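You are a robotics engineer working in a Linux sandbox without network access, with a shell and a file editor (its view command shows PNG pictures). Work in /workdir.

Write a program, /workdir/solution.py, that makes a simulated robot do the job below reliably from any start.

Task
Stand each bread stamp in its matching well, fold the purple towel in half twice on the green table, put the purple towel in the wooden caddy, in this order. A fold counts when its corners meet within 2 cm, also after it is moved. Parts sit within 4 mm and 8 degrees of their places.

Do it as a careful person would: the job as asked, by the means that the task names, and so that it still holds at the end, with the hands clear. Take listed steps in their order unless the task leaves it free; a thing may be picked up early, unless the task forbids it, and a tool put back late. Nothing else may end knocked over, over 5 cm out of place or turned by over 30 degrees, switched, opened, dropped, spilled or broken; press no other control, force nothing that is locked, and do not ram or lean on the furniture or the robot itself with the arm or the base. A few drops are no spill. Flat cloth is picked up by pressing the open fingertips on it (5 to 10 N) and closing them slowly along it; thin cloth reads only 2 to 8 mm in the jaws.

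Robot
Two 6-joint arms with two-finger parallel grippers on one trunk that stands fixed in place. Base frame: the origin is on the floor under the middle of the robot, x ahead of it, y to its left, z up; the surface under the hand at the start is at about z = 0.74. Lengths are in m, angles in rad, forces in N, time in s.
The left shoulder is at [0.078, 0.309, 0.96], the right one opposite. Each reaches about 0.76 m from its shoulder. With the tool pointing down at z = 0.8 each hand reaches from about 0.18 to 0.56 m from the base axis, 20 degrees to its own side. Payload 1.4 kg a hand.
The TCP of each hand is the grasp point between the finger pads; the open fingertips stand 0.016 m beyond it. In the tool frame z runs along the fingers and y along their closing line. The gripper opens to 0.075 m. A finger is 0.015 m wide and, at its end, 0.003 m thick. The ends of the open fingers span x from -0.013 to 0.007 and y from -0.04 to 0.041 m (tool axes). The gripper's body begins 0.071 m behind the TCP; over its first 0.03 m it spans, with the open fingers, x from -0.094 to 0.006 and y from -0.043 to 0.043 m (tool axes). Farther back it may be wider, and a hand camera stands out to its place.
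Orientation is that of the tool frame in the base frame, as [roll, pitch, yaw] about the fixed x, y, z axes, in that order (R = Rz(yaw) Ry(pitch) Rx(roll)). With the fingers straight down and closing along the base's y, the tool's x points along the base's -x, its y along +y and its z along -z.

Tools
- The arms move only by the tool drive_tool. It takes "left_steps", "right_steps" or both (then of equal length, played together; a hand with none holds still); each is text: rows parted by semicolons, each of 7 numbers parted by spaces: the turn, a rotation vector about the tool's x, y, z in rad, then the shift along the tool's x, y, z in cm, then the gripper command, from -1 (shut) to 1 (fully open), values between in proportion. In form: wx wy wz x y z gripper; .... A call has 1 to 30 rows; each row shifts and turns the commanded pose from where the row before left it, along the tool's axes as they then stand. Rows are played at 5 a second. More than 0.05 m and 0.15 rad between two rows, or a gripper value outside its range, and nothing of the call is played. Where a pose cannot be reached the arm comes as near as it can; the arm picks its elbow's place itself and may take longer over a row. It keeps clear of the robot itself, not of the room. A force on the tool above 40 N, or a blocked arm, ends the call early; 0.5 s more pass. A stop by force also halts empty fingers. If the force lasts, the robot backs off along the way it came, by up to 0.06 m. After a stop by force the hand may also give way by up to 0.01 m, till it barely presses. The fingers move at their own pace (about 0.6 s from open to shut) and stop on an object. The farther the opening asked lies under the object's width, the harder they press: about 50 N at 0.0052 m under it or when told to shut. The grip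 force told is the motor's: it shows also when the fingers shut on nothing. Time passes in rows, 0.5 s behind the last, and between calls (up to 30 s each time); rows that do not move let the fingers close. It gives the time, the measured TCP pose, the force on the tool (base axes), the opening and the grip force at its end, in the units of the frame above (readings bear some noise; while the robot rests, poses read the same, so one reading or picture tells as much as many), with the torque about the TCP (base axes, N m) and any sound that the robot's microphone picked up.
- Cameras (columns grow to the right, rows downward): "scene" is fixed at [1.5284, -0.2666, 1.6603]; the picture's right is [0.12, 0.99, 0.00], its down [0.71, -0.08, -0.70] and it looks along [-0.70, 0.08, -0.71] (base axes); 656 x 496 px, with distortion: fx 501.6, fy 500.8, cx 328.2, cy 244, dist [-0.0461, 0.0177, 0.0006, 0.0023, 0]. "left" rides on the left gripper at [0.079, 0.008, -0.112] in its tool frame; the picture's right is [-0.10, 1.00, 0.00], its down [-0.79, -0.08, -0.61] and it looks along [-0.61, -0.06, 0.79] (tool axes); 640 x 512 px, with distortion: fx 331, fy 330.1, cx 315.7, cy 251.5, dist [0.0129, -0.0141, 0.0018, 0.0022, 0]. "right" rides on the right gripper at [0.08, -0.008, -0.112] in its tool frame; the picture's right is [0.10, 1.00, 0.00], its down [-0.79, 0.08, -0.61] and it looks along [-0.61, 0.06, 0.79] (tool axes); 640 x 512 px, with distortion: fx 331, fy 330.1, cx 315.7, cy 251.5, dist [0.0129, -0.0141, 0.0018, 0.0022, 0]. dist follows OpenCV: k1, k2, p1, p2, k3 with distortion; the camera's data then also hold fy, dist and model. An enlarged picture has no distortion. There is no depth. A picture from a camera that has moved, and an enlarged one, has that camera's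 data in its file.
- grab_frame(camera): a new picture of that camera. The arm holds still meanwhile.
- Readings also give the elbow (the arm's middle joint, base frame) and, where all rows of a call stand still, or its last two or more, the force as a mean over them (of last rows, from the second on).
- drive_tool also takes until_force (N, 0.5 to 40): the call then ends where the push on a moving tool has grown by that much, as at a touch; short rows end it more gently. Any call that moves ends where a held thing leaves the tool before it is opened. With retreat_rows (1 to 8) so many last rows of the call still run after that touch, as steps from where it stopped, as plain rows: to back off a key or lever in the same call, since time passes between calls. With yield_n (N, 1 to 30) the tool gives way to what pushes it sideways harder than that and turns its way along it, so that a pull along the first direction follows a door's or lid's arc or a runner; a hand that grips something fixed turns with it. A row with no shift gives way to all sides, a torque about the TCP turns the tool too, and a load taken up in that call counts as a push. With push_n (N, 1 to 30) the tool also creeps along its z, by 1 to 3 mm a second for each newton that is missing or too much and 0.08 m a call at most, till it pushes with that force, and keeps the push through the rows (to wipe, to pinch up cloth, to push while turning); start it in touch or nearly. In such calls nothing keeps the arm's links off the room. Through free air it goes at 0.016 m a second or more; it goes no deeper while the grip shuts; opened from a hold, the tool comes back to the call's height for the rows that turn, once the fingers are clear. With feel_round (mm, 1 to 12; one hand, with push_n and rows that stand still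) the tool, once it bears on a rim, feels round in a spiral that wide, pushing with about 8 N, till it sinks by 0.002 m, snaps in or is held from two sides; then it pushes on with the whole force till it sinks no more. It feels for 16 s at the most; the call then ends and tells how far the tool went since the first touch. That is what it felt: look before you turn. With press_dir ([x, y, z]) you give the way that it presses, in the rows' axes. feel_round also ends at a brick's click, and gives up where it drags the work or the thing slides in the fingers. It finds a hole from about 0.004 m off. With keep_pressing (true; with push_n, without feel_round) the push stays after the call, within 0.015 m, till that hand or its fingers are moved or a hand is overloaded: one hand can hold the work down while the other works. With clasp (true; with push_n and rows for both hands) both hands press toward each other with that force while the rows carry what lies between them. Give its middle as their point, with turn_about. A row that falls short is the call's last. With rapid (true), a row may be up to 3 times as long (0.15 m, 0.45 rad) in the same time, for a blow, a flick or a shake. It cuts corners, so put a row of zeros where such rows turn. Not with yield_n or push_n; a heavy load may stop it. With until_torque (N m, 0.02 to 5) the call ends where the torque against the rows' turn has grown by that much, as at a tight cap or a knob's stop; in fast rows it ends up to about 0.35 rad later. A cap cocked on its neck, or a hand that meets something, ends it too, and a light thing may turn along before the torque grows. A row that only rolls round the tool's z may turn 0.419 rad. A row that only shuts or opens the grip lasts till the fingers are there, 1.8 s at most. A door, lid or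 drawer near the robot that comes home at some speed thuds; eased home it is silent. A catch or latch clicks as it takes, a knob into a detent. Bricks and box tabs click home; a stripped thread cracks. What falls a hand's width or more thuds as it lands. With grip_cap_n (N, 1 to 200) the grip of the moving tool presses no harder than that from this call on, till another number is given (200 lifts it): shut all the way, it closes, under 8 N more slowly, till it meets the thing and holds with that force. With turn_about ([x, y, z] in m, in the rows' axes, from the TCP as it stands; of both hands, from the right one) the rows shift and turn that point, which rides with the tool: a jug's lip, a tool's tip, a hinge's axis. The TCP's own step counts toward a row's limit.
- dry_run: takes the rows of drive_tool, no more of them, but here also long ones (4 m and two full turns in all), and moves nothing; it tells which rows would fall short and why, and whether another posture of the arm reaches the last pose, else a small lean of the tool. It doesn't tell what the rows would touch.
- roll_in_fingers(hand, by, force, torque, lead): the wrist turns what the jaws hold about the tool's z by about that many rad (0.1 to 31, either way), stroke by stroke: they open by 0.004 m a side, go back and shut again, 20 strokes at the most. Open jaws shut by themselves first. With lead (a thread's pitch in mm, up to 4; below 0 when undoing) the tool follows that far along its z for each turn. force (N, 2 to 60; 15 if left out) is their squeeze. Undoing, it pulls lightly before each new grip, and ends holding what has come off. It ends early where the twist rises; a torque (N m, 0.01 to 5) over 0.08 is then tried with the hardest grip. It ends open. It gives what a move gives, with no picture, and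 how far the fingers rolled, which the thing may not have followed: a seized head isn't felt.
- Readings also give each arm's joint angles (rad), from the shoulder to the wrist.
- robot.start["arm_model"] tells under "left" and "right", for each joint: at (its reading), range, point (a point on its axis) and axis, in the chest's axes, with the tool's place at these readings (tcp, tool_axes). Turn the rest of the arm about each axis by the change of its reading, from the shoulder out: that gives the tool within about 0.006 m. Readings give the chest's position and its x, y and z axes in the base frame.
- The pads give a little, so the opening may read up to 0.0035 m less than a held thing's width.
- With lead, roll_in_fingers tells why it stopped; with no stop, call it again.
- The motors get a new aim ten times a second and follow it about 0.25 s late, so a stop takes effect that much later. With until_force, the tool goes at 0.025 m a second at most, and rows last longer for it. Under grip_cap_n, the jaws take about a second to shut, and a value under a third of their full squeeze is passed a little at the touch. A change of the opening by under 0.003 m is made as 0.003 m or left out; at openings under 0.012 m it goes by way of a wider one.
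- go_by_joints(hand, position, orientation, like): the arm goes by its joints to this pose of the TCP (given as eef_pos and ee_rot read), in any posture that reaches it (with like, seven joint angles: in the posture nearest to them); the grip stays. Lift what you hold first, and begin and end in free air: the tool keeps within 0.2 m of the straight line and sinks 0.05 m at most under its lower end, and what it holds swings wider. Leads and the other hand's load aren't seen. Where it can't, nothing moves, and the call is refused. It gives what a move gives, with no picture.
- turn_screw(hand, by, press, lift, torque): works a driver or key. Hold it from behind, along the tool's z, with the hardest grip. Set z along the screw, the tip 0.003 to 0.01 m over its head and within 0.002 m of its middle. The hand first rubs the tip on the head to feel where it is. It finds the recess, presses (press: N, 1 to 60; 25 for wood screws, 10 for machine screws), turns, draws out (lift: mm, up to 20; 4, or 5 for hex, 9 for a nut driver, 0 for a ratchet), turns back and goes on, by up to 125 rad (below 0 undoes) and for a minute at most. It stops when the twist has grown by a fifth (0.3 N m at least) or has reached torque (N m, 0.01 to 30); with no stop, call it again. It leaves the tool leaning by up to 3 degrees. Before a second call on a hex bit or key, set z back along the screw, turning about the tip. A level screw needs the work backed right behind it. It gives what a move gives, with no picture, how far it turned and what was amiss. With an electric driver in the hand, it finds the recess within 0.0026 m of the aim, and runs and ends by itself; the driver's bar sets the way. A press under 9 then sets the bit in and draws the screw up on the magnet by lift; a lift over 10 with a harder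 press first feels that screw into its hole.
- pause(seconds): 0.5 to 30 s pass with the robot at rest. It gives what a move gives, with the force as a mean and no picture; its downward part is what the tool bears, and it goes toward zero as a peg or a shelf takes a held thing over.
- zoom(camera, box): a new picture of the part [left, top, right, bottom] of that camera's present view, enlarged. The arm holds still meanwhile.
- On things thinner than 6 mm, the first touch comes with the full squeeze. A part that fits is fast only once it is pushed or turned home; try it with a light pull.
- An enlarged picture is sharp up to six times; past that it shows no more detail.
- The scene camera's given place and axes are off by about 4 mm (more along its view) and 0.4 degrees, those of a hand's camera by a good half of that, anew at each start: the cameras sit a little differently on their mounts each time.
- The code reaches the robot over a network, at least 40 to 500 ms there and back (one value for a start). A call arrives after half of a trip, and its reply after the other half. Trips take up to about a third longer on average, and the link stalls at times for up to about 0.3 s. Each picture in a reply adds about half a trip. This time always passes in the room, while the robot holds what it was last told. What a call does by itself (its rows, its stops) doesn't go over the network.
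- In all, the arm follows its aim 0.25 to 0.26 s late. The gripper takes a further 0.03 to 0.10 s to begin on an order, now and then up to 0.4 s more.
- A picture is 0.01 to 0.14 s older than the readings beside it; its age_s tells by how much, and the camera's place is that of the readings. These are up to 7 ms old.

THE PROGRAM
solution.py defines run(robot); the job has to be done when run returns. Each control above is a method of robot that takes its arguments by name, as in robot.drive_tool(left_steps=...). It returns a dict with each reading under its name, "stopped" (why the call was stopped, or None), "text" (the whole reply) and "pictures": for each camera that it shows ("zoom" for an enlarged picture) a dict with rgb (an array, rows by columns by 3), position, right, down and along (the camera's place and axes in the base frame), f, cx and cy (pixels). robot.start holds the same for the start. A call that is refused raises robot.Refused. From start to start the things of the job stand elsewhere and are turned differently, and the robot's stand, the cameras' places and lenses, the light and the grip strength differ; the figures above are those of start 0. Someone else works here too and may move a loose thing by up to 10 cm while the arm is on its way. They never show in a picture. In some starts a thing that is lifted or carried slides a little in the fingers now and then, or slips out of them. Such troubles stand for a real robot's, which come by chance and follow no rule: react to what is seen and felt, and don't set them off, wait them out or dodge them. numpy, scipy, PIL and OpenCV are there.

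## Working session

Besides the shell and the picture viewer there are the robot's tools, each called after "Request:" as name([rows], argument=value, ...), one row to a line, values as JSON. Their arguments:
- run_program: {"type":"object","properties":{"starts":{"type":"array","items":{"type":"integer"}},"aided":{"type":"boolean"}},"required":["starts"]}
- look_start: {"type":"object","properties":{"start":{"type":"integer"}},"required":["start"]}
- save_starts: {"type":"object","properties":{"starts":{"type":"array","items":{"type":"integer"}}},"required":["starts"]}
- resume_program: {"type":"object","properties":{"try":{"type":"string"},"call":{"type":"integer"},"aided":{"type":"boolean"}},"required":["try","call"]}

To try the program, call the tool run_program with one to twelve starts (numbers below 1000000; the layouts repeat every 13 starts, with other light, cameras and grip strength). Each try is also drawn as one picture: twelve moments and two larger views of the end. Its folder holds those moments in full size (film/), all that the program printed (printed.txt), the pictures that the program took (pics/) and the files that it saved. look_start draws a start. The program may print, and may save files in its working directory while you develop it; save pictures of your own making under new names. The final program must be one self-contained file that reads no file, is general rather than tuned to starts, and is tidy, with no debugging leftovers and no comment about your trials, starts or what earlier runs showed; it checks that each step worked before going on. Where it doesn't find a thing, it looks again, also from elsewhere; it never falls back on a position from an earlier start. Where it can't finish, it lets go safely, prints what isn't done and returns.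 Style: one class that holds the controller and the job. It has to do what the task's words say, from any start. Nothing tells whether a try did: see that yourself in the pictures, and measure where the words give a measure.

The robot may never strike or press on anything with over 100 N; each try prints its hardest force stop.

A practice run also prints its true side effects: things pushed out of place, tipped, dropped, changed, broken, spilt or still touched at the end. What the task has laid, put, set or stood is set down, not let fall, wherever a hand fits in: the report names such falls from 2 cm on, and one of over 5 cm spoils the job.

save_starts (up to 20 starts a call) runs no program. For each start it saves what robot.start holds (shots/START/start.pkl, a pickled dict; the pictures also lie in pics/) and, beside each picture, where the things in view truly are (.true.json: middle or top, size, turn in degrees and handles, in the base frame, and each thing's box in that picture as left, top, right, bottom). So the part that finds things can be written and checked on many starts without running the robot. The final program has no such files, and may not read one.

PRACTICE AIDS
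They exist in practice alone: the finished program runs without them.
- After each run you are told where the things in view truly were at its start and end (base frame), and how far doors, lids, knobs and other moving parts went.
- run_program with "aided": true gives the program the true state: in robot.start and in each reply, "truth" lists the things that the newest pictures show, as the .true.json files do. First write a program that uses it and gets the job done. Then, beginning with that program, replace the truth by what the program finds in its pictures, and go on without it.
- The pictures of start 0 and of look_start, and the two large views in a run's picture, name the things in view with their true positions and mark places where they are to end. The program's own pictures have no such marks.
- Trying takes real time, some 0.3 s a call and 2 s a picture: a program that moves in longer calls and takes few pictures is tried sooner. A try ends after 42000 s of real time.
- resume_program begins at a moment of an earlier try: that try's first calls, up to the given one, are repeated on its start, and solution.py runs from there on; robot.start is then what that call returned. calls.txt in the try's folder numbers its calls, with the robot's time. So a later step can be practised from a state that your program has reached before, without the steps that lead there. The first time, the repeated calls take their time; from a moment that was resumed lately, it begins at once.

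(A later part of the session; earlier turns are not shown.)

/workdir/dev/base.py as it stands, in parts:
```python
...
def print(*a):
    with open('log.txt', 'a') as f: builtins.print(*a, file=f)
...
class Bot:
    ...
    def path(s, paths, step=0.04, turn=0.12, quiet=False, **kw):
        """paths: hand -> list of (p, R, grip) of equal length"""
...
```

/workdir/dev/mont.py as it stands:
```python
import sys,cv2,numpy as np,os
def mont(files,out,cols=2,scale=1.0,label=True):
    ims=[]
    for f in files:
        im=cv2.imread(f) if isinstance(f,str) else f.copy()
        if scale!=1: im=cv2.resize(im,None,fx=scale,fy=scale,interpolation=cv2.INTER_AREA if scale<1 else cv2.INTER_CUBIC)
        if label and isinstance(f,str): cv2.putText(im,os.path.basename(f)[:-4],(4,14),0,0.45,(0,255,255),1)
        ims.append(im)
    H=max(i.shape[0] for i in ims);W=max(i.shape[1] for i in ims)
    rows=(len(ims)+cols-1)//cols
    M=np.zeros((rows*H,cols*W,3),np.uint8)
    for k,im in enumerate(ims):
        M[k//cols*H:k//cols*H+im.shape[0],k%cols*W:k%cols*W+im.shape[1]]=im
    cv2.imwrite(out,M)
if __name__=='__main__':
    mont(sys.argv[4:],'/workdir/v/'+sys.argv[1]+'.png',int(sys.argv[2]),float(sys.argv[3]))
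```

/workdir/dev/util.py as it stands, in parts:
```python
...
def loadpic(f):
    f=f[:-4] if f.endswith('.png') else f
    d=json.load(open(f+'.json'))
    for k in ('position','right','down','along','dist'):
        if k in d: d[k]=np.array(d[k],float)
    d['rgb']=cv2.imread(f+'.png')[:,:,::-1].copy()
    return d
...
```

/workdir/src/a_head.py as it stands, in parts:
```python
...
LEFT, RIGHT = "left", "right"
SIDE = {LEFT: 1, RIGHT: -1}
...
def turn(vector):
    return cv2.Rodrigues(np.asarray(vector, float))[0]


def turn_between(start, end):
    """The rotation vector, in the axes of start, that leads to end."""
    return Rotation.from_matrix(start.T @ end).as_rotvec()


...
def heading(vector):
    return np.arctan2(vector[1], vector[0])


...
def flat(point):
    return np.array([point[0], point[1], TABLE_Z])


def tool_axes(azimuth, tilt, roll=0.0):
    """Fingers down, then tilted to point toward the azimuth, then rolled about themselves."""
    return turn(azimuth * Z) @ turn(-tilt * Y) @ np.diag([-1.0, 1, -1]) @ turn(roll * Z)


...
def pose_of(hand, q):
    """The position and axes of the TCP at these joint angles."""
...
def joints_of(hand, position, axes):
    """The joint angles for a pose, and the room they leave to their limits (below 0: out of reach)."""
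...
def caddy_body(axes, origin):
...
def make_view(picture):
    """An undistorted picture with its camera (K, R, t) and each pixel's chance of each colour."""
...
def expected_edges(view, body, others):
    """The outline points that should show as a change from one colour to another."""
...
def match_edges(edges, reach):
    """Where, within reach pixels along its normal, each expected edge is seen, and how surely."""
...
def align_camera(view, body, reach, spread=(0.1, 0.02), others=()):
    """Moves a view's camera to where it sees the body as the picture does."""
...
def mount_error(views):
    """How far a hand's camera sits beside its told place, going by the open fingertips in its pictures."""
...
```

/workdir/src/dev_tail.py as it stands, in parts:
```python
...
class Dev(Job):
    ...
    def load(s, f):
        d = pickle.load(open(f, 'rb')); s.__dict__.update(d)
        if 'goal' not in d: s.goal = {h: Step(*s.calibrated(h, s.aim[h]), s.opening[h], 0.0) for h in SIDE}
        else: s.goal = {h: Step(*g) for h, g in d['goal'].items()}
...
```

```bash
cd /workdir; cat src/c_towel.py; cat dev/k3.py; cat src/e47.py; cat src/e41.py
```

```text
    # ---- handling cloth

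    def tip(self, hand):
        return fingertips(*self.pose(hand))

    def cloth_axes(self, hand, points, across, least=0.0):
        """The most upright tool whose jaws close level along a direction and that reaches all the points."""
        choices = []
        for sign, tilt in product((1, -1), np.arange(-0.6, 0.61, 0.05)):
            axes = tool_axes(heading(sign * across) - np.pi / 2, tilt)
            room = min(self.room(hand, *tips_at(point, axes)[:2]) for point in points)
            choices.append((abs(tilt - least) + 20 * max(0, 0.08 - room) + 0.05 * abs(joints_of(hand, points[0], axes)[0][5]), room, axes))
        _, room, axes = min(choices, key=lambda choice: choice[0])
        return axes if room > 0.02 else None

    def leaning(self, hand, point, axes, way, *rest, **named):
        """The step to a point with the fingers leaned toward a way as little as the arm's reach allows."""
        for lean in np.arange(0, 1.2, 0.02):
            step = tips_at(point, turn(lean * np.cross(way, Z)) @ axes, *rest, **named)
            if self.room(hand, *step[:2]) > 0.06:
                return step
        raise Trouble(f"the {hand} hand can't reach {point.round(2)}")

    def reaching(self, hand, point, axes, *rest, **named):
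        return self.leaning(hand, point, axes, unit(flat(point) - flat(shoulder(hand))), *rest, **named)

    def pinch(self, spots, axes, gap, inward=np.zeros(3), rise=0.0):
        """Presses the open fingertips on the cloth and closes them along it; returns where they hold it.

        At an edge, the outer finger slides on the table to catch every layer, while the one that lies
        inward, higher by rise, stays still so that the layers don't slide on each other.
        """
        ways = {hand: level(heading(axes[hand][:, 1])) * np.sign(axes[hand][:, 1] @ inward) for hand in spots}
        aims, misses, push = dict(spots), dict.fromkeys(spots, 0), 4 if rise else 7

        def at(hand, height, opening, *rest):
            lean = turn(min(0.2, rise / max(opening, 0.02)) * np.cross(ways[hand], Z))
            return tips_at(aims[hand] + height * Z + ways[hand] * (gap - opening) / 2, lean @ axes[hand], opening, *rest)

        for _ in range(3):
            aims = {hand: aims[hand] - misses[hand] for hand in spots}
            self.drive({hand: [at(hand, 0.015, gap, 0), at(hand, 0.006, gap), at(hand, -0.001, gap, 4, 2)] for hand in spots})
            misses = {hand: flat(self.tip(hand)) - spots[hand] for hand in spots}
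            self.note(misses=list(misses.values()))
            if max(abs(misses[hand] @ axes[hand][:, 1]) for hand in spots) < (0.004 if rise else 0.0025):
                break
        aims = {hand: aims[hand] + 0.008 * ways[hand] for hand in spots}
        for opening in np.linspace(gap, 0.017, 4 if rise else 2)[1:]:
            if self.drive({hand: [Step(push=push), at(hand, -0.001, opening, push, 3 if rise else 6)] for hand in spots}):
                continue
            for hand in spots:
                lag = (gap - self.width(hand)) / 2 - (self.tip(hand) - spots[hand] - misses[hand]) @ ways[hand]
                aims[hand] = aims[hand] + np.clip(lag, -0.01, 0.01) * ways[hand]
                self.note(lag=lag, z=self.tip(hand)[2])
        self.drive({hand: [at(hand, -0.001, 0.0, push, 2), Step(rows=2)] for hand in spots})
        for _ in range(3):
            weak = [hand for hand in spots if self.reading[hand + "_grip_force"] < 20]
            if weak:
                self.drive({hand: [Step(opening=self.width(hand) + 0.004), Step(opening=0.0), Step(rows=2)] for hand in weak})
        self.note(planned=[spots[hand] + misses[hand] + ways[hand] * gap / 2 for hand in spots], got=[self.tip(hand) for hand in spots], w=[self.width(hand) for hand in spots])
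        return {hand: flat(self.tip(hand)) for hand in spots}

    def edge_grip(self, hand, edge, gap):
        """Spot, axes and azimuth for a pinch on a far edge: as square to it and as upright as the arm allows."""
        choices = []
        for azimuth, tilt in product(np.radians(np.arange(50, 91, 2.5)), np.arange(-0.6, 0.7, 0.05)):
            way, axes = level(azimuth + np.pi / 2), tool_axes(azimuth, tilt)
            spot = edge + 0.008 * X + gap / 2 * way
            room = min(self.room(hand, *tips_at(spot + along * way + 0.012 * Z, turn(lean * np.cross(way, Z)) @ axes)[:2])
                       for along, lean in ((0, 0), (0, 0.09), (gap / 2 - 0.012, 0.2), (gap / 2, 0.2)))
            choices.append((0.4 * abs(tilt - 0.45 * (hand == RIGHT)) - azimuth + 20 * max(0, 0.1 - room), spot, axes, azimuth))
        return min(choices, key=lambda choice: choice[0])[1:]

    def find_towel(self):
        """The flat towel's middle and the direction of its short sides, from its far edge."""
        middle = self.table_corner + [0.2, 0.28, 0]
        view = self.scene_view(middle, 0.75)
        points = towel_points(view, middle)
        if len(points) < 0.5 * TOWEL_WIDTH * TOWEL_LENGTH * 1e6:
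            raise Trouble("the towel is not seen lying open")
        far_left, far_right = corner_of(points, X + Y), corner_of(points, X - Y)
        along = unit(far_left - far_right)
        across = np.cross(along, Z)
        whole = np.linalg.norm(far_left - far_right) > TOWEL_LENGTH - 0.015
        far = (far_left + far_right) / 2 if whole else far_left - TOWEL_LENGTH / 2 * along
        return Record(view=view, middle=far - TOWEL_WIDTH / 2 * across, across=across, along=along, whole=whole, points=points)

    def folded_points(self, middle, width):
        points = towel_points(self.scene_view(middle, width), middle, 0.003)
        if len(points) < 0.12 * TOWEL_WIDTH * TOWEL_LENGTH * 1e6:
            raise Trouble("the towel is not seen where it was laid")
        return points

    def drag_towel(self, towel, shift):
        """Slides the towel, with the right hand's open fingers pressed on the side that leads."""
        spots = [towel.middle + (TOWEL_LENGTH / 2 - 0.05) * np.sign(shift @ towel.along) * towel.along + part * towel.across
                 for part in np.arange(-0.11, 0.111, 0.01)]
        for spot in sorted(spots, key=lambda spot: -unit(spot - towel.middle) @ shift):
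            axes = self.cloth_axes(RIGHT, [spot + 0.03 * Z, spot + shift + 0.03 * Z], towel.along)
            if min(spot[0], spot[0] + shift[0]) > self.table_corner[0] + 0.035 and axes is not None:
                break
        else:
            raise Trouble("the towel can't be slid within reach")
        self.drive(self.swing({RIGHT: tips_at(spot + 0.04 * Z, axes, 0.05)}))
        self.drive({RIGHT: [tips_at(spot + 0.005 * Z, axes), tips_at(spot - 0.002 * Z, axes, push=5, rows=2),
                            tips_at(spot + shift - 0.002 * Z, axes), Step(rows=1), Step(push=0), tips_at(spot + shift + 0.04 * Z, axes)]}, pace=0.03)
        self.park(RIGHT)

    def towel_within_reach(self):
        """Slides the towel till both hands reach its long middle line; returns it with their spots and axes."""
        for _ in range(4):
            towel = self.find_towel()
            spots = {hand: towel.middle + SIDE[hand] * HALF_SPAN * towel.along for hand in SIDE}
            axes = {hand: self.cloth_axes(hand, [spots[hand] + 0.03 * Z], towel.across) for hand in SIDE}
            if towel.whole and all(one is not None and one[2, 2] < -0.86 for one in axes.values()):
                return towel, spots, axes
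            goal = flat([self.table_corner[0] + 0.075 + HALF_SPAN * abs(towel.along[0]),
                         self.caddy.t[1] - 0.165 - TOWEL_LENGTH / 2 * towel.along[1] - TOWEL_WIDTH / 2 * abs(towel.across[1])])
            self.drag_towel(towel, np.maximum(goal - towel.middle, [-0.07, -1, 0]))
        raise Trouble("the towel does not come within reach")

    def fold_lengthwise(self):
        """Lifts the towel by its long middle line, so that the halves hang together, and draws it back onto the table."""
        towel, spots, axes = self.towel_within_reach()
        self.drive(self.swing({hand: tips_at(spots[hand] + 0.03 * Z, axes[hand], 0.04) for hand in SIDE}))
        spots = {hand: spots[hand] + cloth_shift(self.hand_view(hand), towel.view, spots[hand])[0] for hand in SIDE}
        self.pinch(spots, axes, 0.04)
        edge = flat([self.table_corner[0], self.caddy.t[1] - 0.41])

        def held(hand, ahead, height, *rest, **named):
            straight = turn(-heading(towel.across) * Z) @ axes[hand]
            return tips_at(edge + [ahead, SIDE[hand] * HALF_SPAN, height], straight, *rest, **named)

        self.drive({hand: [tips_at(spots[hand] + 0.02 * Z, axes[hand], push=0, rows=2), held(hand, towel.middle[0] - edge[0] - 0.06, 0.13),
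                           held(hand, -0.03, 0.17), held(hand, -0.03, 0.05)] for hand in SIDE}, pace=0.03)
        self.drive({hand: [held(hand, 0.09, 0.035), held(hand, 0.16, 0.015), held(hand, 0.172, 0.012, 0.024, rows=2),
                           held(hand, 0.19, 0.012, rows=2), held(hand, 0.18, 0.065)] for hand in SIDE}, pace=0.02)
        self.park(*SIDE)

    def fold_across(self):
        """Takes the strip by its left end, draws it up toward the caddy and lays that end on the other one."""
        middle = flat([self.table_corner[0] + 0.1, self.caddy.t[1] - 0.41])
        points = self.folded_points(middle, 0.6)
        seen_corner = corner_of(points, Y - X)
        spot = seen_corner + [0.072, -0.014, 0]
        axes = self.cloth_axes(RIGHT, [spot, spot + 0.08 * Z], Y)
        self.drive(self.swing({RIGHT: tips_at(spot + [-0.04, 0, 0.08], axes, 0.048)}))
        points = towel_points(self.hand_view(RIGHT), spot, 0.003)
        corner = corner_of(points, Y - X)
        bite = self.pinch({RIGHT: border_of(points, corner + 0.072 * X, Y) - 0.014 * Y}, {RIGHT: axes}, 0.048, -Y, 0.004)[RIGHT]
        top = np.array([bite[0], self.caddy.t[1] - 0.065, TABLE_Z + 0.185])
        self.drive({RIGHT: [tips_at(bite + 0.02 * Z, axes, push=0, rows=2), self.leaning(RIGHT, top, axes, Y)]}, pace=0.025)
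        tail = corner_of(self.folded_points(flat(top) - 0.2 * Y, 0.45), -X - Y) + corner - seen_corner
        end = tail + (corner - bite) * [-1, 1, 0] - [0.008, 0.006, 0]
        self.note(seen_corner=seen_corner, corner=corner, bite=bite, tail=tail, end=end)

        def laid(back, height, lean, *rest, **named):
            return self.leaning(RIGHT, end + [0, back, height], turn(lean * X) @ tool_axes(0, 0.1), X, *rest, **named)

        self.drive({RIGHT: [laid(0.13, 0.125, 0.4), laid(0.05, 0.055, 0.7), laid(0, 0.012, 0.95), Step(rows=1)]}, pace=0.022)
        self.drive({RIGHT: [laid(0.005, 0.02, 0.95, 0.025, rows=2), Step(rows=1), laid(-0.05, 0.03, 0.95, rows=3), laid(-0.09, 0.1, 0.6)]})
        self.park(RIGHT)

    def stow_towel(self):
        """Hangs the folded towel from both hands by its closed long edge, turns it and drapes it into the caddy."""
        points = self.folded_points(flat([self.table_corner[0] + 0.1, self.caddy.t[1] - 0.3]), 0.45)
        middle, gap = flat(points.mean(0)), 0.068
        ends = {hand: border_of(points, middle + 0.04 * X, SIDE[hand] * Y) for hand in SIDE}
        edges = {hand: border_of(points, ends[hand] - inset * Y, X) for hand, inset in ((LEFT, 0.043), (RIGHT, -0.028))}
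        breadth = edges[RIGHT][0] - border_of(points, edges[RIGHT], -X)[0]
        self.drive(self.swing({hand: tips_at(*self.edge_grip(hand, edges[hand] + [0, -0.02 * (hand == LEFT), 0.06], gap)[:2], FULL_OPENING) for hand in SIDE}))
        spots, axes, azimuths = {}, {}, {}
        for hand in SIDE:
            self.note(scene=edges[hand], end=ends[hand])
            points = towel_points(self.hand_view(hand), edges[hand], 0.005)
            edges[hand] = border_of(points, edges[hand], X)
            spots[hand], axes[hand], azimuths[hand] = self.edge_grip(hand, edges[hand], gap)
            self.note(hand=edges[hand], end=border_of(points, edges[hand] - 0.04 * X, SIDE[hand] * Y), axes=axes[hand][:, 2], az=azimuths[hand])
        grips = self.pinch(spots, axes, gap, -X, 0.0035)
        here = flat([np.mean([grips[hand][0] for hand in SIDE]), np.mean([ends[hand][1] for hand in SIDE])])
        hang = breadth - (edges[RIGHT][0] - here[0])
        self.note(grips=list(grips.values()), here=here, hang=hang)
        quarter = heading(self.caddy.R[:, 0]) - np.pi / 2

        def held(hand, place, height, part, *rest, **named):
            spin = turn(part * quarter * Z)
            lean = turn(0.75 * (hand == RIGHT) * min(1, 1.5 * part) * Y)
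            upright = spin @ lean @ tool_axes(azimuths[hand], 0.45 * (hand == RIGHT))
            return self.reaching(hand, place + spin @ (grips[hand] - here + 0.004 * SIDE[hand] * Y) + height * Z, upright, *rest, **named)

        def inside(x, y):
            return placed(self.caddy, np.array([x, y, 0]))

        self.drive({hand: [self.reaching(hand, grips[hand] + 0.02 * Z, axes[hand], push=0, rows=2), held(hand, here + [-0.02, 0.01, 0], 0.08, 0.04),
                           held(hand, here + [-0.04, 0.02, 0], hang + 0.06, 0.15)] for hand in SIDE}, pace=0.03)
        self.peek(here + [-0.04, 0, 0.07], "up")
        self.drive({hand: [held(hand, inside(-0.09, -0.16), hang + 0.08, 0.5), held(hand, inside(-0.04, -0.04), hang + 0.07, 0.85),
                           held(hand, inside(-0.012, 0.032), hang + 0.05, 1)] for hand in SIDE}, pace=0.03)
        self.peek(inside(0, 0.04) + 0.07 * Z, "over")
        last = 0.026 - 0.95 * hang
        drape = (0.03, hang + 0.024), (0.0, hang + 0.002), (last + 0.027, 0.066), (last, 0.032)
        self.drive({hand: [held(hand, inside(-0.012, y), height, 1) for y, height in drape] for hand in SIDE}, pace=0.018)
        self.peek(inside(0, -0.03), "laid")
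        self.drive({hand: [held(hand, inside(-0.012, last - 0.015), 0.045, 1, 0.04, rows=2), held(hand, inside(-0.012, last - 0.05), 0.06, 1),
                           held(hand, inside(-0.04, last - 0.05) + 0.04 * SIDE[hand] * Y, 0.15, 0.8)] for hand in SIDE}, pace=0.03)
        self.park(RIGHT)
        self.park(LEFT)
import sys; sys.path.insert(0,'/workdir')
from solution import *
D=pickle.load(open(sys.argv[1],'rb')); data=D['data'][:int(sys.argv[2])]; print(len(data), D['bias'][LEFT], [round(d['width'],4) for d in data][::5])
Q=np.array([joints_of(LEFT,*d['read'])[0] for d in data]); T=np.array([d['truth']['centre'] for d in data]); A=np.array([joints_of(LEFT,*d['aim'])[0] for d in data])
def frames(q):
    axes=turn(-q[0]*Z); p=shoulder(LEFT); out=[(p,-Z)]; p=p+axes@(0.02*X); pts=[]
    for angle, link in ((q[1], UPPER_ARM * Z), (q[2] - np.pi / 2, FOREARM), (q[3], 0.074 * X)):
        out.append((p,axes[:,1])); axes=axes@turn(angle*Y); pts.append(p+axes@link/2); p=p+axes@link
    out.append((p,axes[:,2])); axes=axes@turn((q[4]-np.pi/2)*Z); out.append((p,-axes[:,0]))
    P,R=pose_of(LEFT,q); pts.append(P+R@[-0.04,0,-0.11])
    return out,pts
def grav(q,m=(1.2,1.0,0.45,0.65)):
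    J,pts=frames(q); first=[0,0,1,2,3,3]
    return np.array([sum(mm*9.81*np.cross(pt-J[j][0],-Z)@J[j][1] for mm,pt in list(zip(m,pts))[first[j]:]) for j in range(6)])
G=np.array([grav(q) for q in Q]); print('G sd',G.std(0),'mean',G.mean(0))

def fit(name,feats,base=(),links=False):
    F=np.concatenate(feats,2); n=F.shape[2]
    def res(v):
        dq=F@v[3:3+n]; b=np.zeros(6); b[list(base)]=v[3+n:3+n+len(base)]
        return np.r_[np.concatenate([(lambda P,R:turn(b[3:])@(P+R@v[:3]-shoulder(LEFT))+shoulder(LEFT)+b[:3]-t)(*pose_of(LEFT,q+d)) for q,d,t in zip(Q,dq,T)]), 1e-3*v[3:]]
    s=least_squares(res,np.zeros(3+n+len(base))); r=s.fun[:3*len(Q)].reshape(-1,3)
    print(name,'rms',(r.std(0)*1000).round(2),'mean',(r.mean(0)*1000).round(1),'max',abs(r).max().round(4)); print('   ',s.x.round(4)); return r
I=np.tile(np.eye(6),(len(Q),1,1))
def pick(F,idx): return F[:,:,idx]
L=I*(Q-Q.mean(0))[:,None]; L2=I*((Q-Q.mean(0))**2)[:,None]; GG=I*(G-G.mean(0))[:,None]; SG=I*np.sign(Q-A)[:,None]
O=pick(I,[0,1,2,3,4])
fit('bx',[O],(0,)); fit('bxyz',[O],(0,1,2)); fit('bxyz tilt',[O],(0,1,2,3,4)); fit('bxyz flex',[O,pick(GG,[1,2,3,4])],(0,1,2)); fit('bxyz gain',[O,pick(L,[0,1,2,3,4])],(0,1,2))
r=fit('bxyz flex sign',[O,pick(GG,[1,2,3,4]),pick(SG,[0,1,2,3,4])],(0,1,2))
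fit('bxyz flex gsign',[O,pick(GG,[1,2,3,4]),pick(I*np.tanh(G/0.05)[:,None],[3,4])],(0,1,2))
print((r*1000).round().astype(int).T)
def run(robot):
    j = Dev(robot); t0 = time.time(); j.calibrate(); off = j.caddy.t - j.robot.truth['wooden caddy']['centre']; off[2] = 0
    log('off', off, 'bias', j.bias[LEFT], j.bias[RIGHT], 'mount', j.mount_fix); Dev.save = lambda s: None
    log(j.robot.truth['large bread stamp'])
    name = 'large bread stamp'; p = np.array(j.robot.truth[name]['centre']) + off; A = tool_axes(0, 0)
    j.drive(j.swing({LEFT: Step(p + 0.1 * Z, A, 0.06)}))
    j.drive({LEFT: [Step(p + 0.024 * Z, A)]}, pace=0.03); j.show(LEFT)
    j.drive({LEFT: [Step(opening=0.0), Step(rows=3)]}); j.show(LEFT)
    j.drive({LEFT: [Step(p + 0.13 * Z, A)]}); j.show(LEFT)
    rng = np.random.default_rng(0); poses = []
    while len(poses) < 44:
        P = rng.uniform([0.28, -0.1, 0.95], [0.7, 0.6, 1.03])
        if P[1] < 0.0 : P[2] -= 0.1
        R = turn(rng.uniform(0, 1.0) * level(rng.uniform(-np.pi, np.pi))) @ tool_axes(rng.uniform(-2, 2), 0)
        if j.room(LEFT, P, R) > 0.12: poses.append((joints_of(LEFT, P, R)[0], P, R))
    q, data = joints_of(LEFT, *j.goal[LEFT][:2])[0], []
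    while poses:
        q, P, R = poses.pop(int(np.argmin([abs(one[0] - q).max() for one in poses])))
        j.drive({LEFT: j.swing({LEFT: Step(P, R)})[LEFT] + [Step(rows=1)]}); r = j.robot.grab_frame(camera='scene'); t = things(r).get(name)
        if t: data.append(dict(read=j.read_pose(LEFT), aim=j.aim[LEFT], truth=t, width=j.width(LEFT)))
        pickle.dump(dict(data=data, bias=j.bias), open('carry.pkl', 'wb'))
    j.hand_view(LEFT); log('real', time.time() - t0, len(data))
def run(robot):
    j = Dev(robot); t0 = time.time(); j.calibrate(); log('corner', j.table_corner, j.caddy.t - j.robot.truth['wooden caddy']['centre'], heading(j.caddy.R[:, 0]))
    j.fold_lengthwise(); log('real', time.time() - t0)
    j.fold_across(); log('real', time.time() - t0)
    j.stow_towel(); j.peek(j.caddy.t, 'in'); log('real', time.time() - t0)
```

```bash
cd /workdir; cat dev/n1.py; ls runs | head -80; ls runs/007_start0 runs/007_start0/pics; cat src/last.sh; cat dev/mock.py; cat dev/util.py; cat dev/data.py
```

```text
import sys;sys.path.insert(0,'../src')
from a_head import *
import pickle,glob,time
from mont import mont
np.set_printoptions(precision=4, suppress=True, linewidth=170)
def sets(pat='007'):
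    for f in sorted(glob.glob(f'../runs/{pat}_start*/log.pkl')):
        log,truth=pickle.load(open(f,'rb'))
        yield f.split('/')[2],[p for p in log if 'rgb' in p],truth
def find(pics):
    v=make_view(pics[0]);R,t=find_rectangle(v,(WOOD,WHITE),(.145,.14),.755)
    z=make_view(pics[3]);c=[]
    for k in range(4):
        b=caddy_body(R@turn(k*np.pi/2*Z),t);s,sc=best_shift(z,b,24)
        b.t=on_level(z,project(z,t)+s,TABLE_Z);f=align_flat([z],b);c.append((f.count,k,b,f))
    _,k,b,f=max(c,key=lambda x:x[:2]);return z,b,f,c,t
if __name__=='__main__':
  for name,pics,truth in sets():
    t0=time.time();z,b,f,c,t=find(pics)
    T=[x for x in truth if x['name']=='wooden caddy' and 'centre' in x][0]
    t1=z.t;g=align_camera(z,b,4,(.007,.006))
    print(name,((t-T['centre'])[:2]*1000).round(),((b.t-T['centre'])[:2]*1000).round(1),'yaw %.1f'%(np.degrees(heading(b.R[:,0]))),T['yaw']-90,[int(x[0]) for x in c],'%.2f %.2f'%(f.share,g.share),(g.values*1000).round(1),'%.1fs'%(time.time()-t0))
002_start6
003_start0
004_start1
005_start1
005_start14
005_start27
005_start40
006_start1
006_start15
006_start9
007_start0
007_start10
007_start11
007_start12
007_start19
007_start2
007_start3
007_start4
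007_start5
007_start6
007_start7
007_start8
008_start4
009_start4
010_start4
011_start4
012_start4
013_start4
014_start4
015_start4
016_start4
017_start4
018_start4
019_start4
020_start4
021_start4
022_start4
023_start4
024_start4
025_start4
026_start4
027_start4
028_start4
029_start4
030_start4
031_start4
032_start4
033_start4
034_start4
035_start4
036_start4
037_start4
038_start4
039_start4
040_start4
041_start4
042_start4
043_start4
044_start4
045_start4
046_start4
047_start4
048_start4
049_start4
050_start4
051_start4
052_start4
053_start0
053_start9
054_start9
055_start9
056_start9
057_start9
058_start9
059_start9
060_start0
061_start9
062_start0
063_start0
064_start0
runs/007_start0:
calls.txt
film
film.png
log.pkl
log.txt
pics
printed.txt
solution.py

runs/007_start0/pics:
000_left.json
000_left.png
000_right.json
000_right.png
000_scene.json
000_scene.png
002_zoom.json
002_zoom.png
003_zoom.json
003_zoom.png
004_zoom.json
004_zoom.png
006_left.json
006_left.png
009_left.json
009_left.png
011_left.json
011_left.png
#!/bin/sh
# last.sh N cols scale [runs]: logs of the last runs, and their last N pictures in v/a.png (v/b.png ...)
cd /workdir; date; set -- "${1:-6}" "${2:-3}" "${3:-0.8}" "${4:-1}"; names="a b c d e f g h i j k l"
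for d in $(ls -d runs/* | tail -$4); do n=${names%% *}; names=${names#* }
echo "== $n $d last call $(tail -n 1 $d/calls.txt)"; grep -v "${SKIP:-note.*lag}" $d/log.txt | cut -c1-230; grep -A22 Traceback $d/printed.txt | grep -v '\^\|~~' | cut -c1-160 | tail -7; python dev/mont.py $n $2 $3 $(ls $d/pics/*.png | tail -$1); done
"""mock.py state.pkl zoom_picture_stem [left_stem right_stem]: runs solution.py on an ideal arm with fixed pictures."""
import sys, os, pickle, json, importlib.util, numpy as np, cv2
from scipy.spatial.transform import Rotation
sys.path.insert(0, '/workdir'); sys.path.insert(0, '/workdir/dev')
import solution as S
from util import loadpic
class Mock:
    class Refused(Exception): pass
    def __init__(s, state, pics):
        d = pickle.load(open(state, 'rb')); s.pose = {h: (np.array(p), np.array(R)) for h, (p, R) in d['aim'].items()}; s.pics = pics; s.w = {h: 0.075 for h in S.SIDE}; s.t = 0
        s.start = s.reply()
    def reply(s, **more):
        r = dict(clock=s.t, stopped=None, text='', truth=[dict(name='purple towel', own_corners=[eval(os.environ.get("C", "[0.33, -0.31, 0.745]"))] * 4, top_z=0, lies_open=0)], **more)
        for h, (p, R) in s.pose.items():
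            r.update({h + '_eef_pos': list(p), h + '_ee_rot': list(Rotation.from_matrix(R).as_euler('xyz')), h + '_width': max(s.w[h], 0.004), h + '_grip_force': 50, h + '_force': [0, 0, 0]})
        return r
    def drive_tool(s, **k):
        for h in S.SIDE:
            if h + '_steps' not in k: continue
            rows = [np.array(r.split(), float) for r in k[h + '_steps'].split(';')]; p, R = s.pose[h]
            for r in rows:
                assert np.linalg.norm(r[:3]) <= 0.15 and np.linalg.norm(r[3:6]) <= 5 and abs(r[6]) <= 1.0001, (h, r)
                p, R = p + R @ r[3:6] / 100, R @ S.turn(r[:3]); s.w[h] = (r[6] + 1) / 2 * 0.075
            s.pose[h] = p, R
        s.t += 0.2 * len(rows) + 0.5
        return s.reply()
    def zoom(s, **k): return s.reply(pictures=dict(zoom=s.pics[0]))
    def grab_frame(s, camera): return s.reply(pictures={camera: s.pics[dict(scene=0, left=1, right=2)[camera] % len(s.pics)]})
    def pause(s, seconds): return s.reply()
m = Mock(os.path.abspath(sys.argv[1]), [loadpic(os.path.abspath(f)) for f in sys.argv[2:]])
os.makedirs('/tmp/mock_start4', exist_ok=True); os.chdir('/tmp/mock_start4'); os.system('rm -f *')
S.JOINT_STIFFNESS = S.JOINT_STIFFNESS * 1e6; S.log = print; S.Dev.hand_view_real = S.Dev.hand_view; S.Dev.show = lambda *a, **k: None
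_t = S.Dev.towel
def quiet(s, tag=''): return np.array(s.robot.truth['purple towel']['own_corners'])
S.Dev.towel = quiet
S.run(m); print('mock time', m.t)
import numpy as np, cv2, json, pickle, glob, os
from scipy.spatial.transform import Rotation as Rot
from scipy.optimize import least_squares
np.set_printoptions(precision=4, suppress=True, linewidth=170)
def loadpic(f):
    f=f[:-4] if f.endswith('.png') else f
    d=json.load(open(f+'.json'))
    for k in ('position','right','down','along','dist'):
        if k in d: d[k]=np.array(d[k],float)
    d['rgb']=cv2.imread(f+'.png')[:,:,::-1].copy()
    return d
def camR(p): return np.stack([p['right'],p['down'],p['along']],1)
def K(p): return np.array([[p['f'],0,p['cx']],[0,p.get('fy',p['f']),p['cy']],[0,0,1.]])
def proj(p,P):
    Q=(np.atleast_2d(P)-p['position'])@camR(p)
    return cv2.projectPoints(Q.reshape(-1,1,3),np.zeros(3),np.zeros(3),K(p),p.get('dist',np.zeros(5)))[0].reshape(-1,2)
def ray(p,uv):
    n=cv2.undistortPoints(np.array(uv,float).reshape(-1,1,2),K(p),p.get('dist',np.zeros(5))).reshape(-1,2)
    return np.c_[n,np.ones(len(n))]@camR(p).T
def onz(p,uv,z):
    d=ray(p,uv); return p['position']+d*((z-p['position'][2])/d[:,2])[:,None]
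def ortho(p,z,x0,x1,y0,y1,res=0.0005):
    xs=np.arange(x0,x1,res);ys=np.arange(y0,y1,res)
    X,Y=np.meshgrid(xs,ys,indexing='ij')
    uv=proj(p,np.c_[X.ravel(),Y.ravel(),np.full(X.size,z)]).astype(np.float32).reshape(*X.shape,2)
    return cv2.remap(p['rgb'],uv[...,0],uv[...,1],cv2.INTER_CUBIC)
def save(n,rgb): cv2.imwrite(f'/workdir/v/{n}.png',np.ascontiguousarray(rgb[:,:,::-1]))
from m4 import *
import glob
def sets(pat='00[67]'):
    for f in sorted(glob.glob(f'../runs/{pat}_start*/log.pkl')):
        log,truth=pickle.load(open(f,'rb'))
        yield f.split('/')[2],[p for p in log if 'rgb' in p],truth
```

```bash
cd /workdir; cat runs/064_start0/printed.txt | head -30; cat runs/064_start0/log.txt | head -20; cat runs/064_start0/calls.txt | head -24; cat runs/064_start0/pics/006_right.json; ls runs/064_start0/pics | head -30
```

```text
off [-0.0111 -0.0019  0.    ] bias [-0.0164  0.009   0.0015  0.0709 -0.0198 -0.0332] [ 0.0079 -0.0052  0.0258  0.0144  0.0162  0.0338] mount {'left': array([-0.0001, -0.0011, -0.0002]), 'right': array([ 0.0004, -0.0014,  0.0004])}
{'name': 'large bread stamp', 'centre': [0.426, 0.3, 0.796], 'size': [0.047, 0.047, 0.092], 'yaw': 90.0, 'tilt': 0, 'foot_top_z': [0.75, 0.842]}
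 #20 l t 39.6 [0.4158 0.2971 0.8226] err [ 0.9 -1.1  2.6] [-0.  -0.2  0. ] dq [ 2. -5. -4.  5. -1.  3.] F [-3.1, 1.5, 1.9] w 0.0602 0.0
 #21 l t 41.5 [0.4151 0.2976 0.8212] err [ 0.2 -0.5  1.2] [-0.  -0.1  0.2] dq [ 1. -3. -0.  2. -1.  3.] F [-0.3, -0.9, 0.5] w 0.0252 50.1
 #22 l t 42.9 [0.414  0.2969 0.9202] err [-0.9 -1.2 -5.8] [0.1 0.6 0.2] dq [  3.   9.  11. -10.   1.   6.] F [-1.6, 0.0, -3.0] w 0.0252 49.5
  TEXT 103 heard: thud stopped in row 13 (left hand): the held thing left the tool; the commanded pose is now the measured one
real 329.5686140060425 44
1 3.0 s drive_tool
2 3.3 s grab_frame
3 3.9 s zoom
4 8.6 s drive_tool
5 8.9 s grab_frame
6 11.6 s drive_tool
7 11.9 s grab_frame
8 15.8 s drive_tool
9 16.1 s grab_frame
10 20.8 s drive_tool
11 23.6 s drive_tool
12 23.8 s grab_frame
13 27.0 s drive_tool
14 27.2 s grab_frame
15 31.3 s drive_tool
16 31.5 s grab_frame
17 35.0 s drive_tool
18 35.6 s grab_frame
19 38.2 s drive_tool
20 39.6 s drive_tool
21 41.5 s drive_tool
22 42.9 s drive_tool
23 45.8 s drive_tool
24 46.0 s grab_frame
{"position": [0.3316, -0.0404, 1.0295], "right": [-0.7656, 0.6428, -0.0253], "down": [0.3516, 0.4511, 0.8203], "along": [0.5388, 0.619, -0.5713], "f": 331.0, "cx": 315.7, "cy": 251.5, "fy": 330.1, "dist": [0.0129, -0.0141, 0.0018, 0.0022, 0], "model": "radial", "age_s": 0.043}000_left.json
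000_left.png
000_right.json
000_right.png
000_scene.json
000_scene.png
002_scene.json
002_scene.png
003_zoom.json
003_zoom.png
006_right.json
006_right.png
008_right.json
008_right.png
011_right.json
011_right.png
015_left.json
015_left.png
017_left.json
017_left.png
020_left.json
020_left.png
022_scene.json
022_scene.png
029_scene.json
029_scene.png
031_scene.json
031_scene.png
033_scene.json
033_scene.png
```

```bash
cd /workdir/dev; cat > k4.py <<'EOF'
"""collects caddy sightings of the hand cameras from earlier runs"""
import sys;sys.path.insert(0,'../src')
from a_head import *
import pickle,glob,json
from util import loadpic
np.set_printoptions(precision=4, suppress=True, linewidth=170)
out={}
for d in sorted(glob.glob('../runs/007_start*'))+['../runs/018_start4','../runs/053_start0','../runs/053_start9','../runs/064_start0']:
    n=int(d.split('start')[-1]); S=pickle.load(open(f'../shots/{n}/start.pkl','rb'))
    T=[x for x in json.load(open(glob.glob(f'../shots/{n}/pics/*scene.true.json')[0])) if x['name']=='wooden caddy' and 'centre' in x][0] if 0 else None
    tj=json.load(open(glob.glob(f'../shots/{n}/pics/*scene*.true.json')[0])); tj=tj if isinstance(tj,list) else tj['things']
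    T=[x for x in tj if x['name']=='wooden caddy' and 'centre' in x][0]
    caddy=caddy_body(turn(np.radians(T['yaw'])*Z),flat(T['centre']))
    if abs(heading(caddy.R[:,0]))>1: caddy.R=turn(np.radians(T['yaw']-90)*Z)
    res=[]
    for f in sorted(glob.glob(d+'/pics/*_left.png')+glob.glob(d+'/pics/*_right.png')):
        k=int(f.split('/')[-1][:3]); hand=f.split('_')[-1][:-4]
        if k==0 or k>21: continue
        v0=make_view(S['pictures'][hand]); p,R=np.array(S[hand+'_eef_pos']),Rotation.from_euler('xyz',S[hand+'_ee_rot']).as_matrix()
        mount=R.T@v0.R,(v0.t-p)@R
        v=make_view(loadpic(f)); A=v.R@mount[0].T; P=v.t-A@mount[1]
        fit=align_camera(v,caddy,70); fit=align_camera(v,caddy,10)
        print(d[8:],k,hand,fit.count,round(fit.share,2),((v.t-P-A@mount[1])*1000).round(1))
        if fit.share>0.4 and fit.count>120: res.append(Record(hand=hand,joints=joints_of(hand,P,A)[0],mount=mount,R=v.R,t=v.t,certainty=fit.certainty,file=f,K=v.K,chance=v.chance,image=v.image))
    fix={h:mount_error([v for v in res if v.hand==h]) for h in SIDE if any(v.hand==h for v in res)}
    for v in res: del v.chance,v.image
    out[d[8:]]=dict(views=res,fix=fix,caddy=caddy)
pickle.dump(out,open('sight.pkl','wb'))
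EOF
ls ../shots/0 ../shots/0/pics; head -c 600 ../shots/0/pics/*scene*.true.json; echo; timeout 550 python k4.py
```

```text
../shots/0:
pics
start.pkl

../shots/0/pics:
000_left.json
000_left.png
000_left.true.json
000_right.json
000_right.png
000_right.true.json
000_scene.json
000_scene.png
000_scene.true.json
{"time_s": 0.0, "things": [{"name": "wooden caddy", "centre": [0.476, 0.097, 0.755], "size": [0.28, 0.29, 0.03], "yaw": 89.0, "tilt": 0, "foot_top_z": [0.74, 0.77], "box": [354, 160, 475, 242]}, {"name": "smallest bread stamp", "centre": [0.487, 0.3, 0.796], "size": [0.028, 0.028, 0.092], "yaw": 90.0, "tilt": 0, "foot_top_z": [0.75, 0.842], "box": [477, 169, 493, 199]}, {"name": "small bread stamp", "centre": [0.647, 0.314, 0.796], "size": [0.034, 0.034, 0.092], "yaw": 8.0, "tilt": 0, "foot_top_z": [0.75, 0.842], "box": [500, 207, 520, 239]}, {"name": "medium bread stamp", "centre": [0.314, 0.
007_start0 6 left 205 0.52 [5.2 5.4 5.2]
007_start0 9 left 151 0.65 [-1.3  6.  -1. ]
007_start0 11 left 433 0.84 [5.3 9.7 5.3]
007_start10 6 left 241 0.62 [-3.5  3.9  0. ]
007_start10 9 left 152 0.7 [-0.6  5.3  1.1]
007_start10 11 left 396 0.83 [-4.1  1.2  2.6]
007_start11 7 left 240 0.6 [ 0.5  2.3 -0.5]
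007_start11 9 left 173 0.68 [-3.1  2.4 -2.1]
007_start11 11 left 391 0.8 [-1.1  1.6  0.5]
007_start12 6 left 219 0.57 [-0.8 -3.2 -1.9]
007_start12 9 left 114 0.74 [ 1.5 -2.  -2.3]
007_start12 11 left 460 0.86 [ 4.7 -1.5 -0.4]
007_start19 6 left 208 0.53 [-0.1  4.7 -2.5]
007_start19 9 left 108 0.66 [ 3.7  7.4 -0.3]
007_start19 11 left 468 0.87 [-0.4  4.   1. ]
007_start2 7 left 223 0.57 [-3.9 11.6 -8.5]
007_start2 9 left 105 0.67 [ 5.6 -2.6  1.1]
007_start2 11 left 393 0.76 [-1.7 20.5  8.5]
007_start3 7 left 224 0.57 [ 1.5  0.4 -3.4]
007_start3 9 left 168 0.63 [ -2.9  -0.4 -12. ]
007_start3 11 left 286 0.67 [5.9 2.2 4.7]
007_start4 6 left 176 0.5 [-1.8 -3.  -1.9]
007_start4 9 left 108 0.75 [ 0.4 -7.2 -0.4]
007_start4 11 left 438 0.83 [ 3.2 -2.4 -1.8]
007_start5 6 left 211 0.54 [-5.1  1.  -2.5]
007_start5 9 left 183 0.66 [-5.5  1.2 -2.8]
007_start5 11 left 249 0.6 [-1.5 -1.3  1.3]
007_start6 6 left 232 0.59 [-1.6  5.4 -0.3]
007_start6 9 left 118 0.69 [2.2 8.  2.4]
007_start6 11 left 464 0.88 [-2.1  3.3  2.8]
007_start7 6 left 189 0.48 [ 2.6  0.4 -3.5]
007_start7 9 left 106 0.68 [ 3.7  0.8 -3.6]
007_start7 11 left 394 0.74 [ 2.4  3.3 -3. ]
007_start8 7 left 186 0.47 [10.  -3.6  4.5]
007_start8 9 left 98 0.61 [28.1 -2.3  9.4]
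007_start8 11 left 444 0.84 [ 9.2  2.3 -1.4]
018_start4 6 right 339 0.79 [-8.6  9.9 -2.9]
018_start4 8 right 383 0.77 [-7.9 11.6 -8.4]
018_start4 11 right 352 0.76 [-10.5   6.    1.5]
018_start4 15 left 372 0.8 [-2.3 -6.2 -1.7]
018_start4 17 left 292 0.58 [-7.9  2.1 -1.8]
018_start4 20 left 448 0.85 [ 1.4 -3.8  0.6]
053_start0 6 right 371 0.73 [-0.4  2.9 -2.6]
053_start0 8 right 352 0.74 [ 3.3  2.9 -3.7]
053_start0 11 right 353 0.67 [ 0.1 -3.9 -4.6]
053_start0 15 left 383 0.78 [ 6.8 12.   7.2]
053_start0 18 left 246 0.52 [ 9.8 18.2 -3. ]
053_start0 20 left 463 0.86 [1.8 9.1 0.8]
053_start9 6 right 372 0.79 [-7.   5.9 -1.4]
053_start9 8 right 360 0.78 [-6.   6.1 -4.6]
053_start9 11 right 318 0.71 [-7.7  4.2  2.2]
053_start9 15 left 365 0.83 [2.1 6.9 4.3]
053_start9 17 left 373 0.81 [4.9 6.5 1.4]
053_start9 20 left 489 0.88 [-3.7  5.4  1. ]
064_start0 6 right 378 0.75 [-0.4  2.5 -3.4]
064_start0 8 right 352 0.74 [ 3.5  3.1 -3.5]
064_start0 11 right 354 0.68 [ 0.1 -4.1 -4.7]
064_start0 15 left 373 0.76 [ 6.7 12.   7.1]
064_start0 17 left 256 0.54 [ 9.8 17.6 -2.2]
064_start0 20 left 464 0.87 [1.6 9.3 0.5]
```

```bash
cd /workdir/dev; cat > k5.py <<'EOF'
import sys;sys.path.insert(0,'../src')
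from a_head import *
import pickle
np.set_printoptions(precision=4, suppress=True, linewidth=190)
D=pickle.load(open('sight.pkl','rb'))
def ref_shift(hand,d,q0):
    return pose_of(hand,q0)[0]-pose_of(hand,q0+d)[0]
def fit(views,fix,prior,tie=None,floor=(0.003,0.001),mp=(1e-5,1e-5)):
    hand=views[0].hand
    W=[np.linalg.cholesky(np.linalg.inv(np.linalg.inv(v.certainty)+np.diag(np.repeat(floor,3)**2))).T for v in views]
    q0=joints_of(hand,np.array([0.4,0.3*SIDE[hand],0.85]),tool_axes(0,0))[0]
    def base(x): return x[6:9]+(ref_shift(hand,x[:6],q0) if tie else 0)
    def raw(x):
        o=[]
        for v in views:
            P,A=pose_of(hand,v.joints+x[:6]); R=A@v.mount[0]@turn(x[12:15]); t=P+base(x)+A@(v.mount[1]+fix+x[9:12])
            o.append(np.r_[turn_between(v.R,R),t-v.t])
        return np.array(o)
    def res(x): return np.r_[x/np.r_[prior,np.repeat(mp,3)],np.concatenate([w@r for w,r in zip(W,raw(x))])]
    s=least_squares(res,np.zeros(15),x_scale=0.01)
    return s.x,base(s.x),(s.fun[15:]**2).mean(),raw(s.x),np.sqrt(np.diag(np.linalg.inv(s.jac.T@s.jac)))
if __name__=='__main__':
  for name,d in D.items():
    for hand in d['fix']:
        V=[v for v in d['views'] if v.hand==hand]
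        a=fit(V,d['fix'][hand],[.012]*3+[.022,.022,.035]+[1e-5]*3)
        b=fit(V,d['fix'][hand],[.01]*3+[.06,.06,.06]+[.03]*3)
        c=fit(V,d['fix'][hand],[.005]*3+[.06,.04,.04]+[.004]*3,True)
        print(name,hand[0],len(V),'chi old %.2f free %.2f tied %.2f'%(a[2],b[2],c[2]),'free',(b[0][:6]*1000).round().astype(int),(b[1]*1000).round(),'tied',(c[0][:6]*1000).round().astype(int),(c[0][6:9]*1000).round(1),(c[1]*1000).round())
  print(b[4],c[4])
EOF
python k5.py
```

```text
007_start0 l 3 chi old 5.08 free 4.13 tied 4.84 free [ -5  19 -20  90 -19 -26] [12.  3. -2.] tied [ -3   7  -7  88 -18 -24] [-4.9  2.5  0.6] [14.  4. -3.]
007_start10 l 3 chi old 1.52 free 0.43 tied 0.47 free [ -6   3   0 -22 -18 -16] [-8.  0.  2.] tied [ -3   1   0 -20 -18 -13] [-2.7 -0.1  0.2] [-7.  1.  1.]
007_start11 l 3 chi old 0.77 free 0.68 tied 0.86 free [  0   6 -13  29  -6 -45] [ 1.  1. -4.] tied [ -1   2  -5  24  -6 -46] [-2.3  1.7 -1.4] [ 2.  0. -3.]
007_start12 l 2 chi old 0.20 free 0.17 tied 0.20 free [ -6  -1  -1  -2 -16  32] [-1.  3. -3.] tied [ -3   0   0  -2 -16  35] [-0.1  0.8 -2.4] [-1.  4. -3.]
007_start19 l 2 chi old 0.99 free 1.00 tied 1.09 free [ -8   0  -1  10 -31 -33] [ 1.  2. -3.] tied [ -3   0  -1  10 -30 -28] [-0.4  0.6 -1.8] [ 2.  3. -2.]
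007_start2 l 2 chi old 7.63 free 7.13 tied 7.35 free [ -8  -8  -3   6 -51 -30] [-0. 12. -3.] tied [ -3  -3  -1  -1 -50 -26] [-0.4  7.1  0.2] [-1. 13. -1.]
007_start3 l 3 chi old 13.08 free 9.95 tied 14.34 free [  8  44 -55  34 -29  29] [-7.  6. -3.] tied [  0  17 -19  26 -29  21] [-2.6 -1.4 -4.7] [-1.  5. -4.]
007_start4 l 2 chi old 0.98 free 0.69 tied 0.71 free [ -2  -4  -1 -16   5  66] [-5.  2. -3.] tied [ -1  -2   0 -19   5  67] [-0.1  0.8 -1.7] [-5.  2. -2.]
007_start5 l 3 chi old 0.48 free 0.29 tied 0.39 free [ -6   7  -6   5 -21  20] [-3.  2.  1.] tied [ -4   2  -3   6 -20  22] [-3.5  0.5  0.4] [-3.  4.  0.]
007_start6 l 2 chi old 0.79 free 0.79 tied 0.90 free [ -8   2  -2   7 -33 -32] [-1.  2. -0.] tied [ -3   1  -1   8 -32 -27] [-1.7  0.3  0.1] [-0.  3. -0.]
007_start7 l 2 chi old 1.16 free 0.44 tied 0.50 free [ 1 -6  1 19 -3 23] [ 5.  3. -6.] tied [ 0 -2  0 16 -3 22] [ 1.   0.9 -3.4] [ 5.  3. -5.]
007_start8 l 2 chi old 6.45 free 1.68 tied 1.81 free [  6  -6   0  51 -23  60] [14. 10. -6.] tied [  2  -2   1  46 -23  56] [ 1.9  1.1 -1.3] [13.  8. -4.]
018_start4 l 3 chi old 2.05 free 0.93 tied 1.15 free [ 14  -1   4 -24  12  80] [-4.  7. -0.] tied [  5   0   1 -22   9  72] [-0.   1.4 -1.7] [-5.  5. -1.]
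018_start4 r 3 chi old 0.37 free 0.25 tied 0.31 free [ -2   3   5 -18  65  21] [-13.   9.  -1.] tied [  4   1   0 -12  67  25] [-7.7 -0.7 -3.2] [-10.   8.  -3.]
053_start0 l 3 chi old 8.68 free 2.91 tied 3.24 free [ 19  -2   6  80 -13  -7] [20. 13. -2.] tied [  9  -1   2  83 -16 -16] [-1.7  5.3  2.1] [18. 10. -2.]
053_start0 r 3 chi old 0.74 free 0.46 tied 0.48 free [-3  3  4 26 16 31] [ 5.  3. -3.] tied [ 0  1  1 30 17 33] [-1.6  0.9 -3.7] [ 6.  2. -4.]
053_start9 l 3 chi old 1.12 free 0.52 tied 0.54 free [  3  -2   3  31 -14 -32] [6. 3. 0.] tied [  2  -1   1  33 -14 -33] [-2.7  1.4  1.8] [5. 3. 0.]
053_start9 r 3 chi old 1.15 free 0.28 tied 0.29 free [  1  -1  -1 -24  37  -1] [-12.   4.  -3.] tied [  3   0  -1 -24  37   1] [-4.8 -1.8 -3. ] [-11.   3.  -2.]
064_start0 l 3 chi old 7.81 free 2.66 tied 2.91 free [ 17  -1   5  78 -13  -9] [19. 12. -1.] tied [  8  -1   2  82 -16 -18] [-2.   5.2  2.1] [18. 10. -2.]
064_start0 r 3 chi old 0.66 free 0.48 tied 0.50 free [-3  5  3 25 16 31] [ 5.  3. -3.] tied [ 0  2  1 30 16 34] [-1.5  0.7 -3.9] [ 6.  2. -5.]
[0.0087 0.0085 0.0086 0.011  0.0039 0.0082 0.0032 0.0031 0.0037 0.     0.     0.     0.     0.     0.    ] [0.0045 0.0047 0.0047 0.0068 0.0026 0.0045 0.0016 0.001  0.0007 0.     0.     0.     0.     0.     0.    ]
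```

```bash
cd /workdir/dev; cat > draw.py <<'EOF'
import sys;sys.path.insert(0,'/workdir/src')
from a_head import *
def overlay(view,bodies,others=(),scale=1.5,box=None):
    im=cv2.resize(np.uint8(view.image.clip(0,255)),None,fx=scale,fy=scale,interpolation=cv2.INTER_CUBIC)
    for i,b in enumerate(bodies):
        e=expected_edges(view,b,[o for o in list(bodies)+list(others) if o is not b])
        if len(e.points)<2: continue
        e=match_edges(e,3); miss=abs(((e.pixels-e.found)*e.normals).sum(1))
        for p,w,m in zip(e.pixels,e.weight,miss):
            cv2.circle(im,tuple(np.int32(((p+0.5)*scale-0.5)*8)),8,(0,255,0) if w>0.5 and m<1.2 else (255,0,255) if w>0.5 else (255,0,0),-1,cv2.LINE_AA,3)
    if box is not None: im=im[int(box[1]*scale):int(box[3]*scale),int(box[0]*scale):int(box[2]*scale)]
    return im
def sheet(name,ims,cols):
    h=max(i.shape[0] for i in ims); w=max(i.shape[1] for i in ims); rows=-(-len(ims)//cols); out=np.zeros((rows*h,cols*w,3),np.uint8)
    for k,i in enumerate(ims): out[k//cols*h:k//cols*h+i.shape[0],k%cols*w:k%cols*w+i.shape[1]]=i
    cv2.imwrite(f'/workdir/v/{name}.png',out[:,:,::-1])
EOF
cat > k6.py <<'EOF'
from k5 import *
from draw import *
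from util import loadpic
ims=[]
for name in ('053_start0','007_start3'):
    d=D[name]; V=[v for v in d['views'] if v.hand==LEFT]
    c=fit(V,d['fix'][LEFT],[.005]*3+[.06,.04,.04]+[.004]*3,True); print(name,(c[3]*1000).round(1))
    for v in V:
        w=make_view(loadpic(v.file)); w.R,w.t=v.R,v.t; ims.append(overlay(w,[d['caddy']],scale=1))
        print(np.sqrt(np.diag(np.linalg.inv(v.certainty)))*1000)
sheet('a',ims,3)
EOF
python k6.py
```

```text
053_start0 [[ 2.7 -4.5 -0.5 -0.1  0.6 -0.5]
 [ 9.9  8.2  4.3 -1.9 -5.2  0.1]
 [ 1.4 -6.7 -7.8  1.5  4.6 -0.3]]
[2.1318 1.7615 1.1039 0.585  0.7794 0.5115]
[1.7449 2.0278 1.9859 0.5169 0.4484 0.7749]
[1.1564 1.4488 1.2624 0.3324 0.5184 0.346 ]
007_start3 [[ 10.3   1.8  -1.7  -0.6  -0.1  -1.2]
 [-35.7   7.4   8.    1.9   0.    6.2]
 [ 19.9   9.4   5.8  -3.4  -1.2  -4.2]]
[3.1699 1.899  1.8876 1.0551 0.7695 0.9287]
[7.1339 2.5491 1.8552 1.6808 0.8673 2.1098]
[2.5043 2.4991 1.3424 0.6098 1.1267 0.5502]
```

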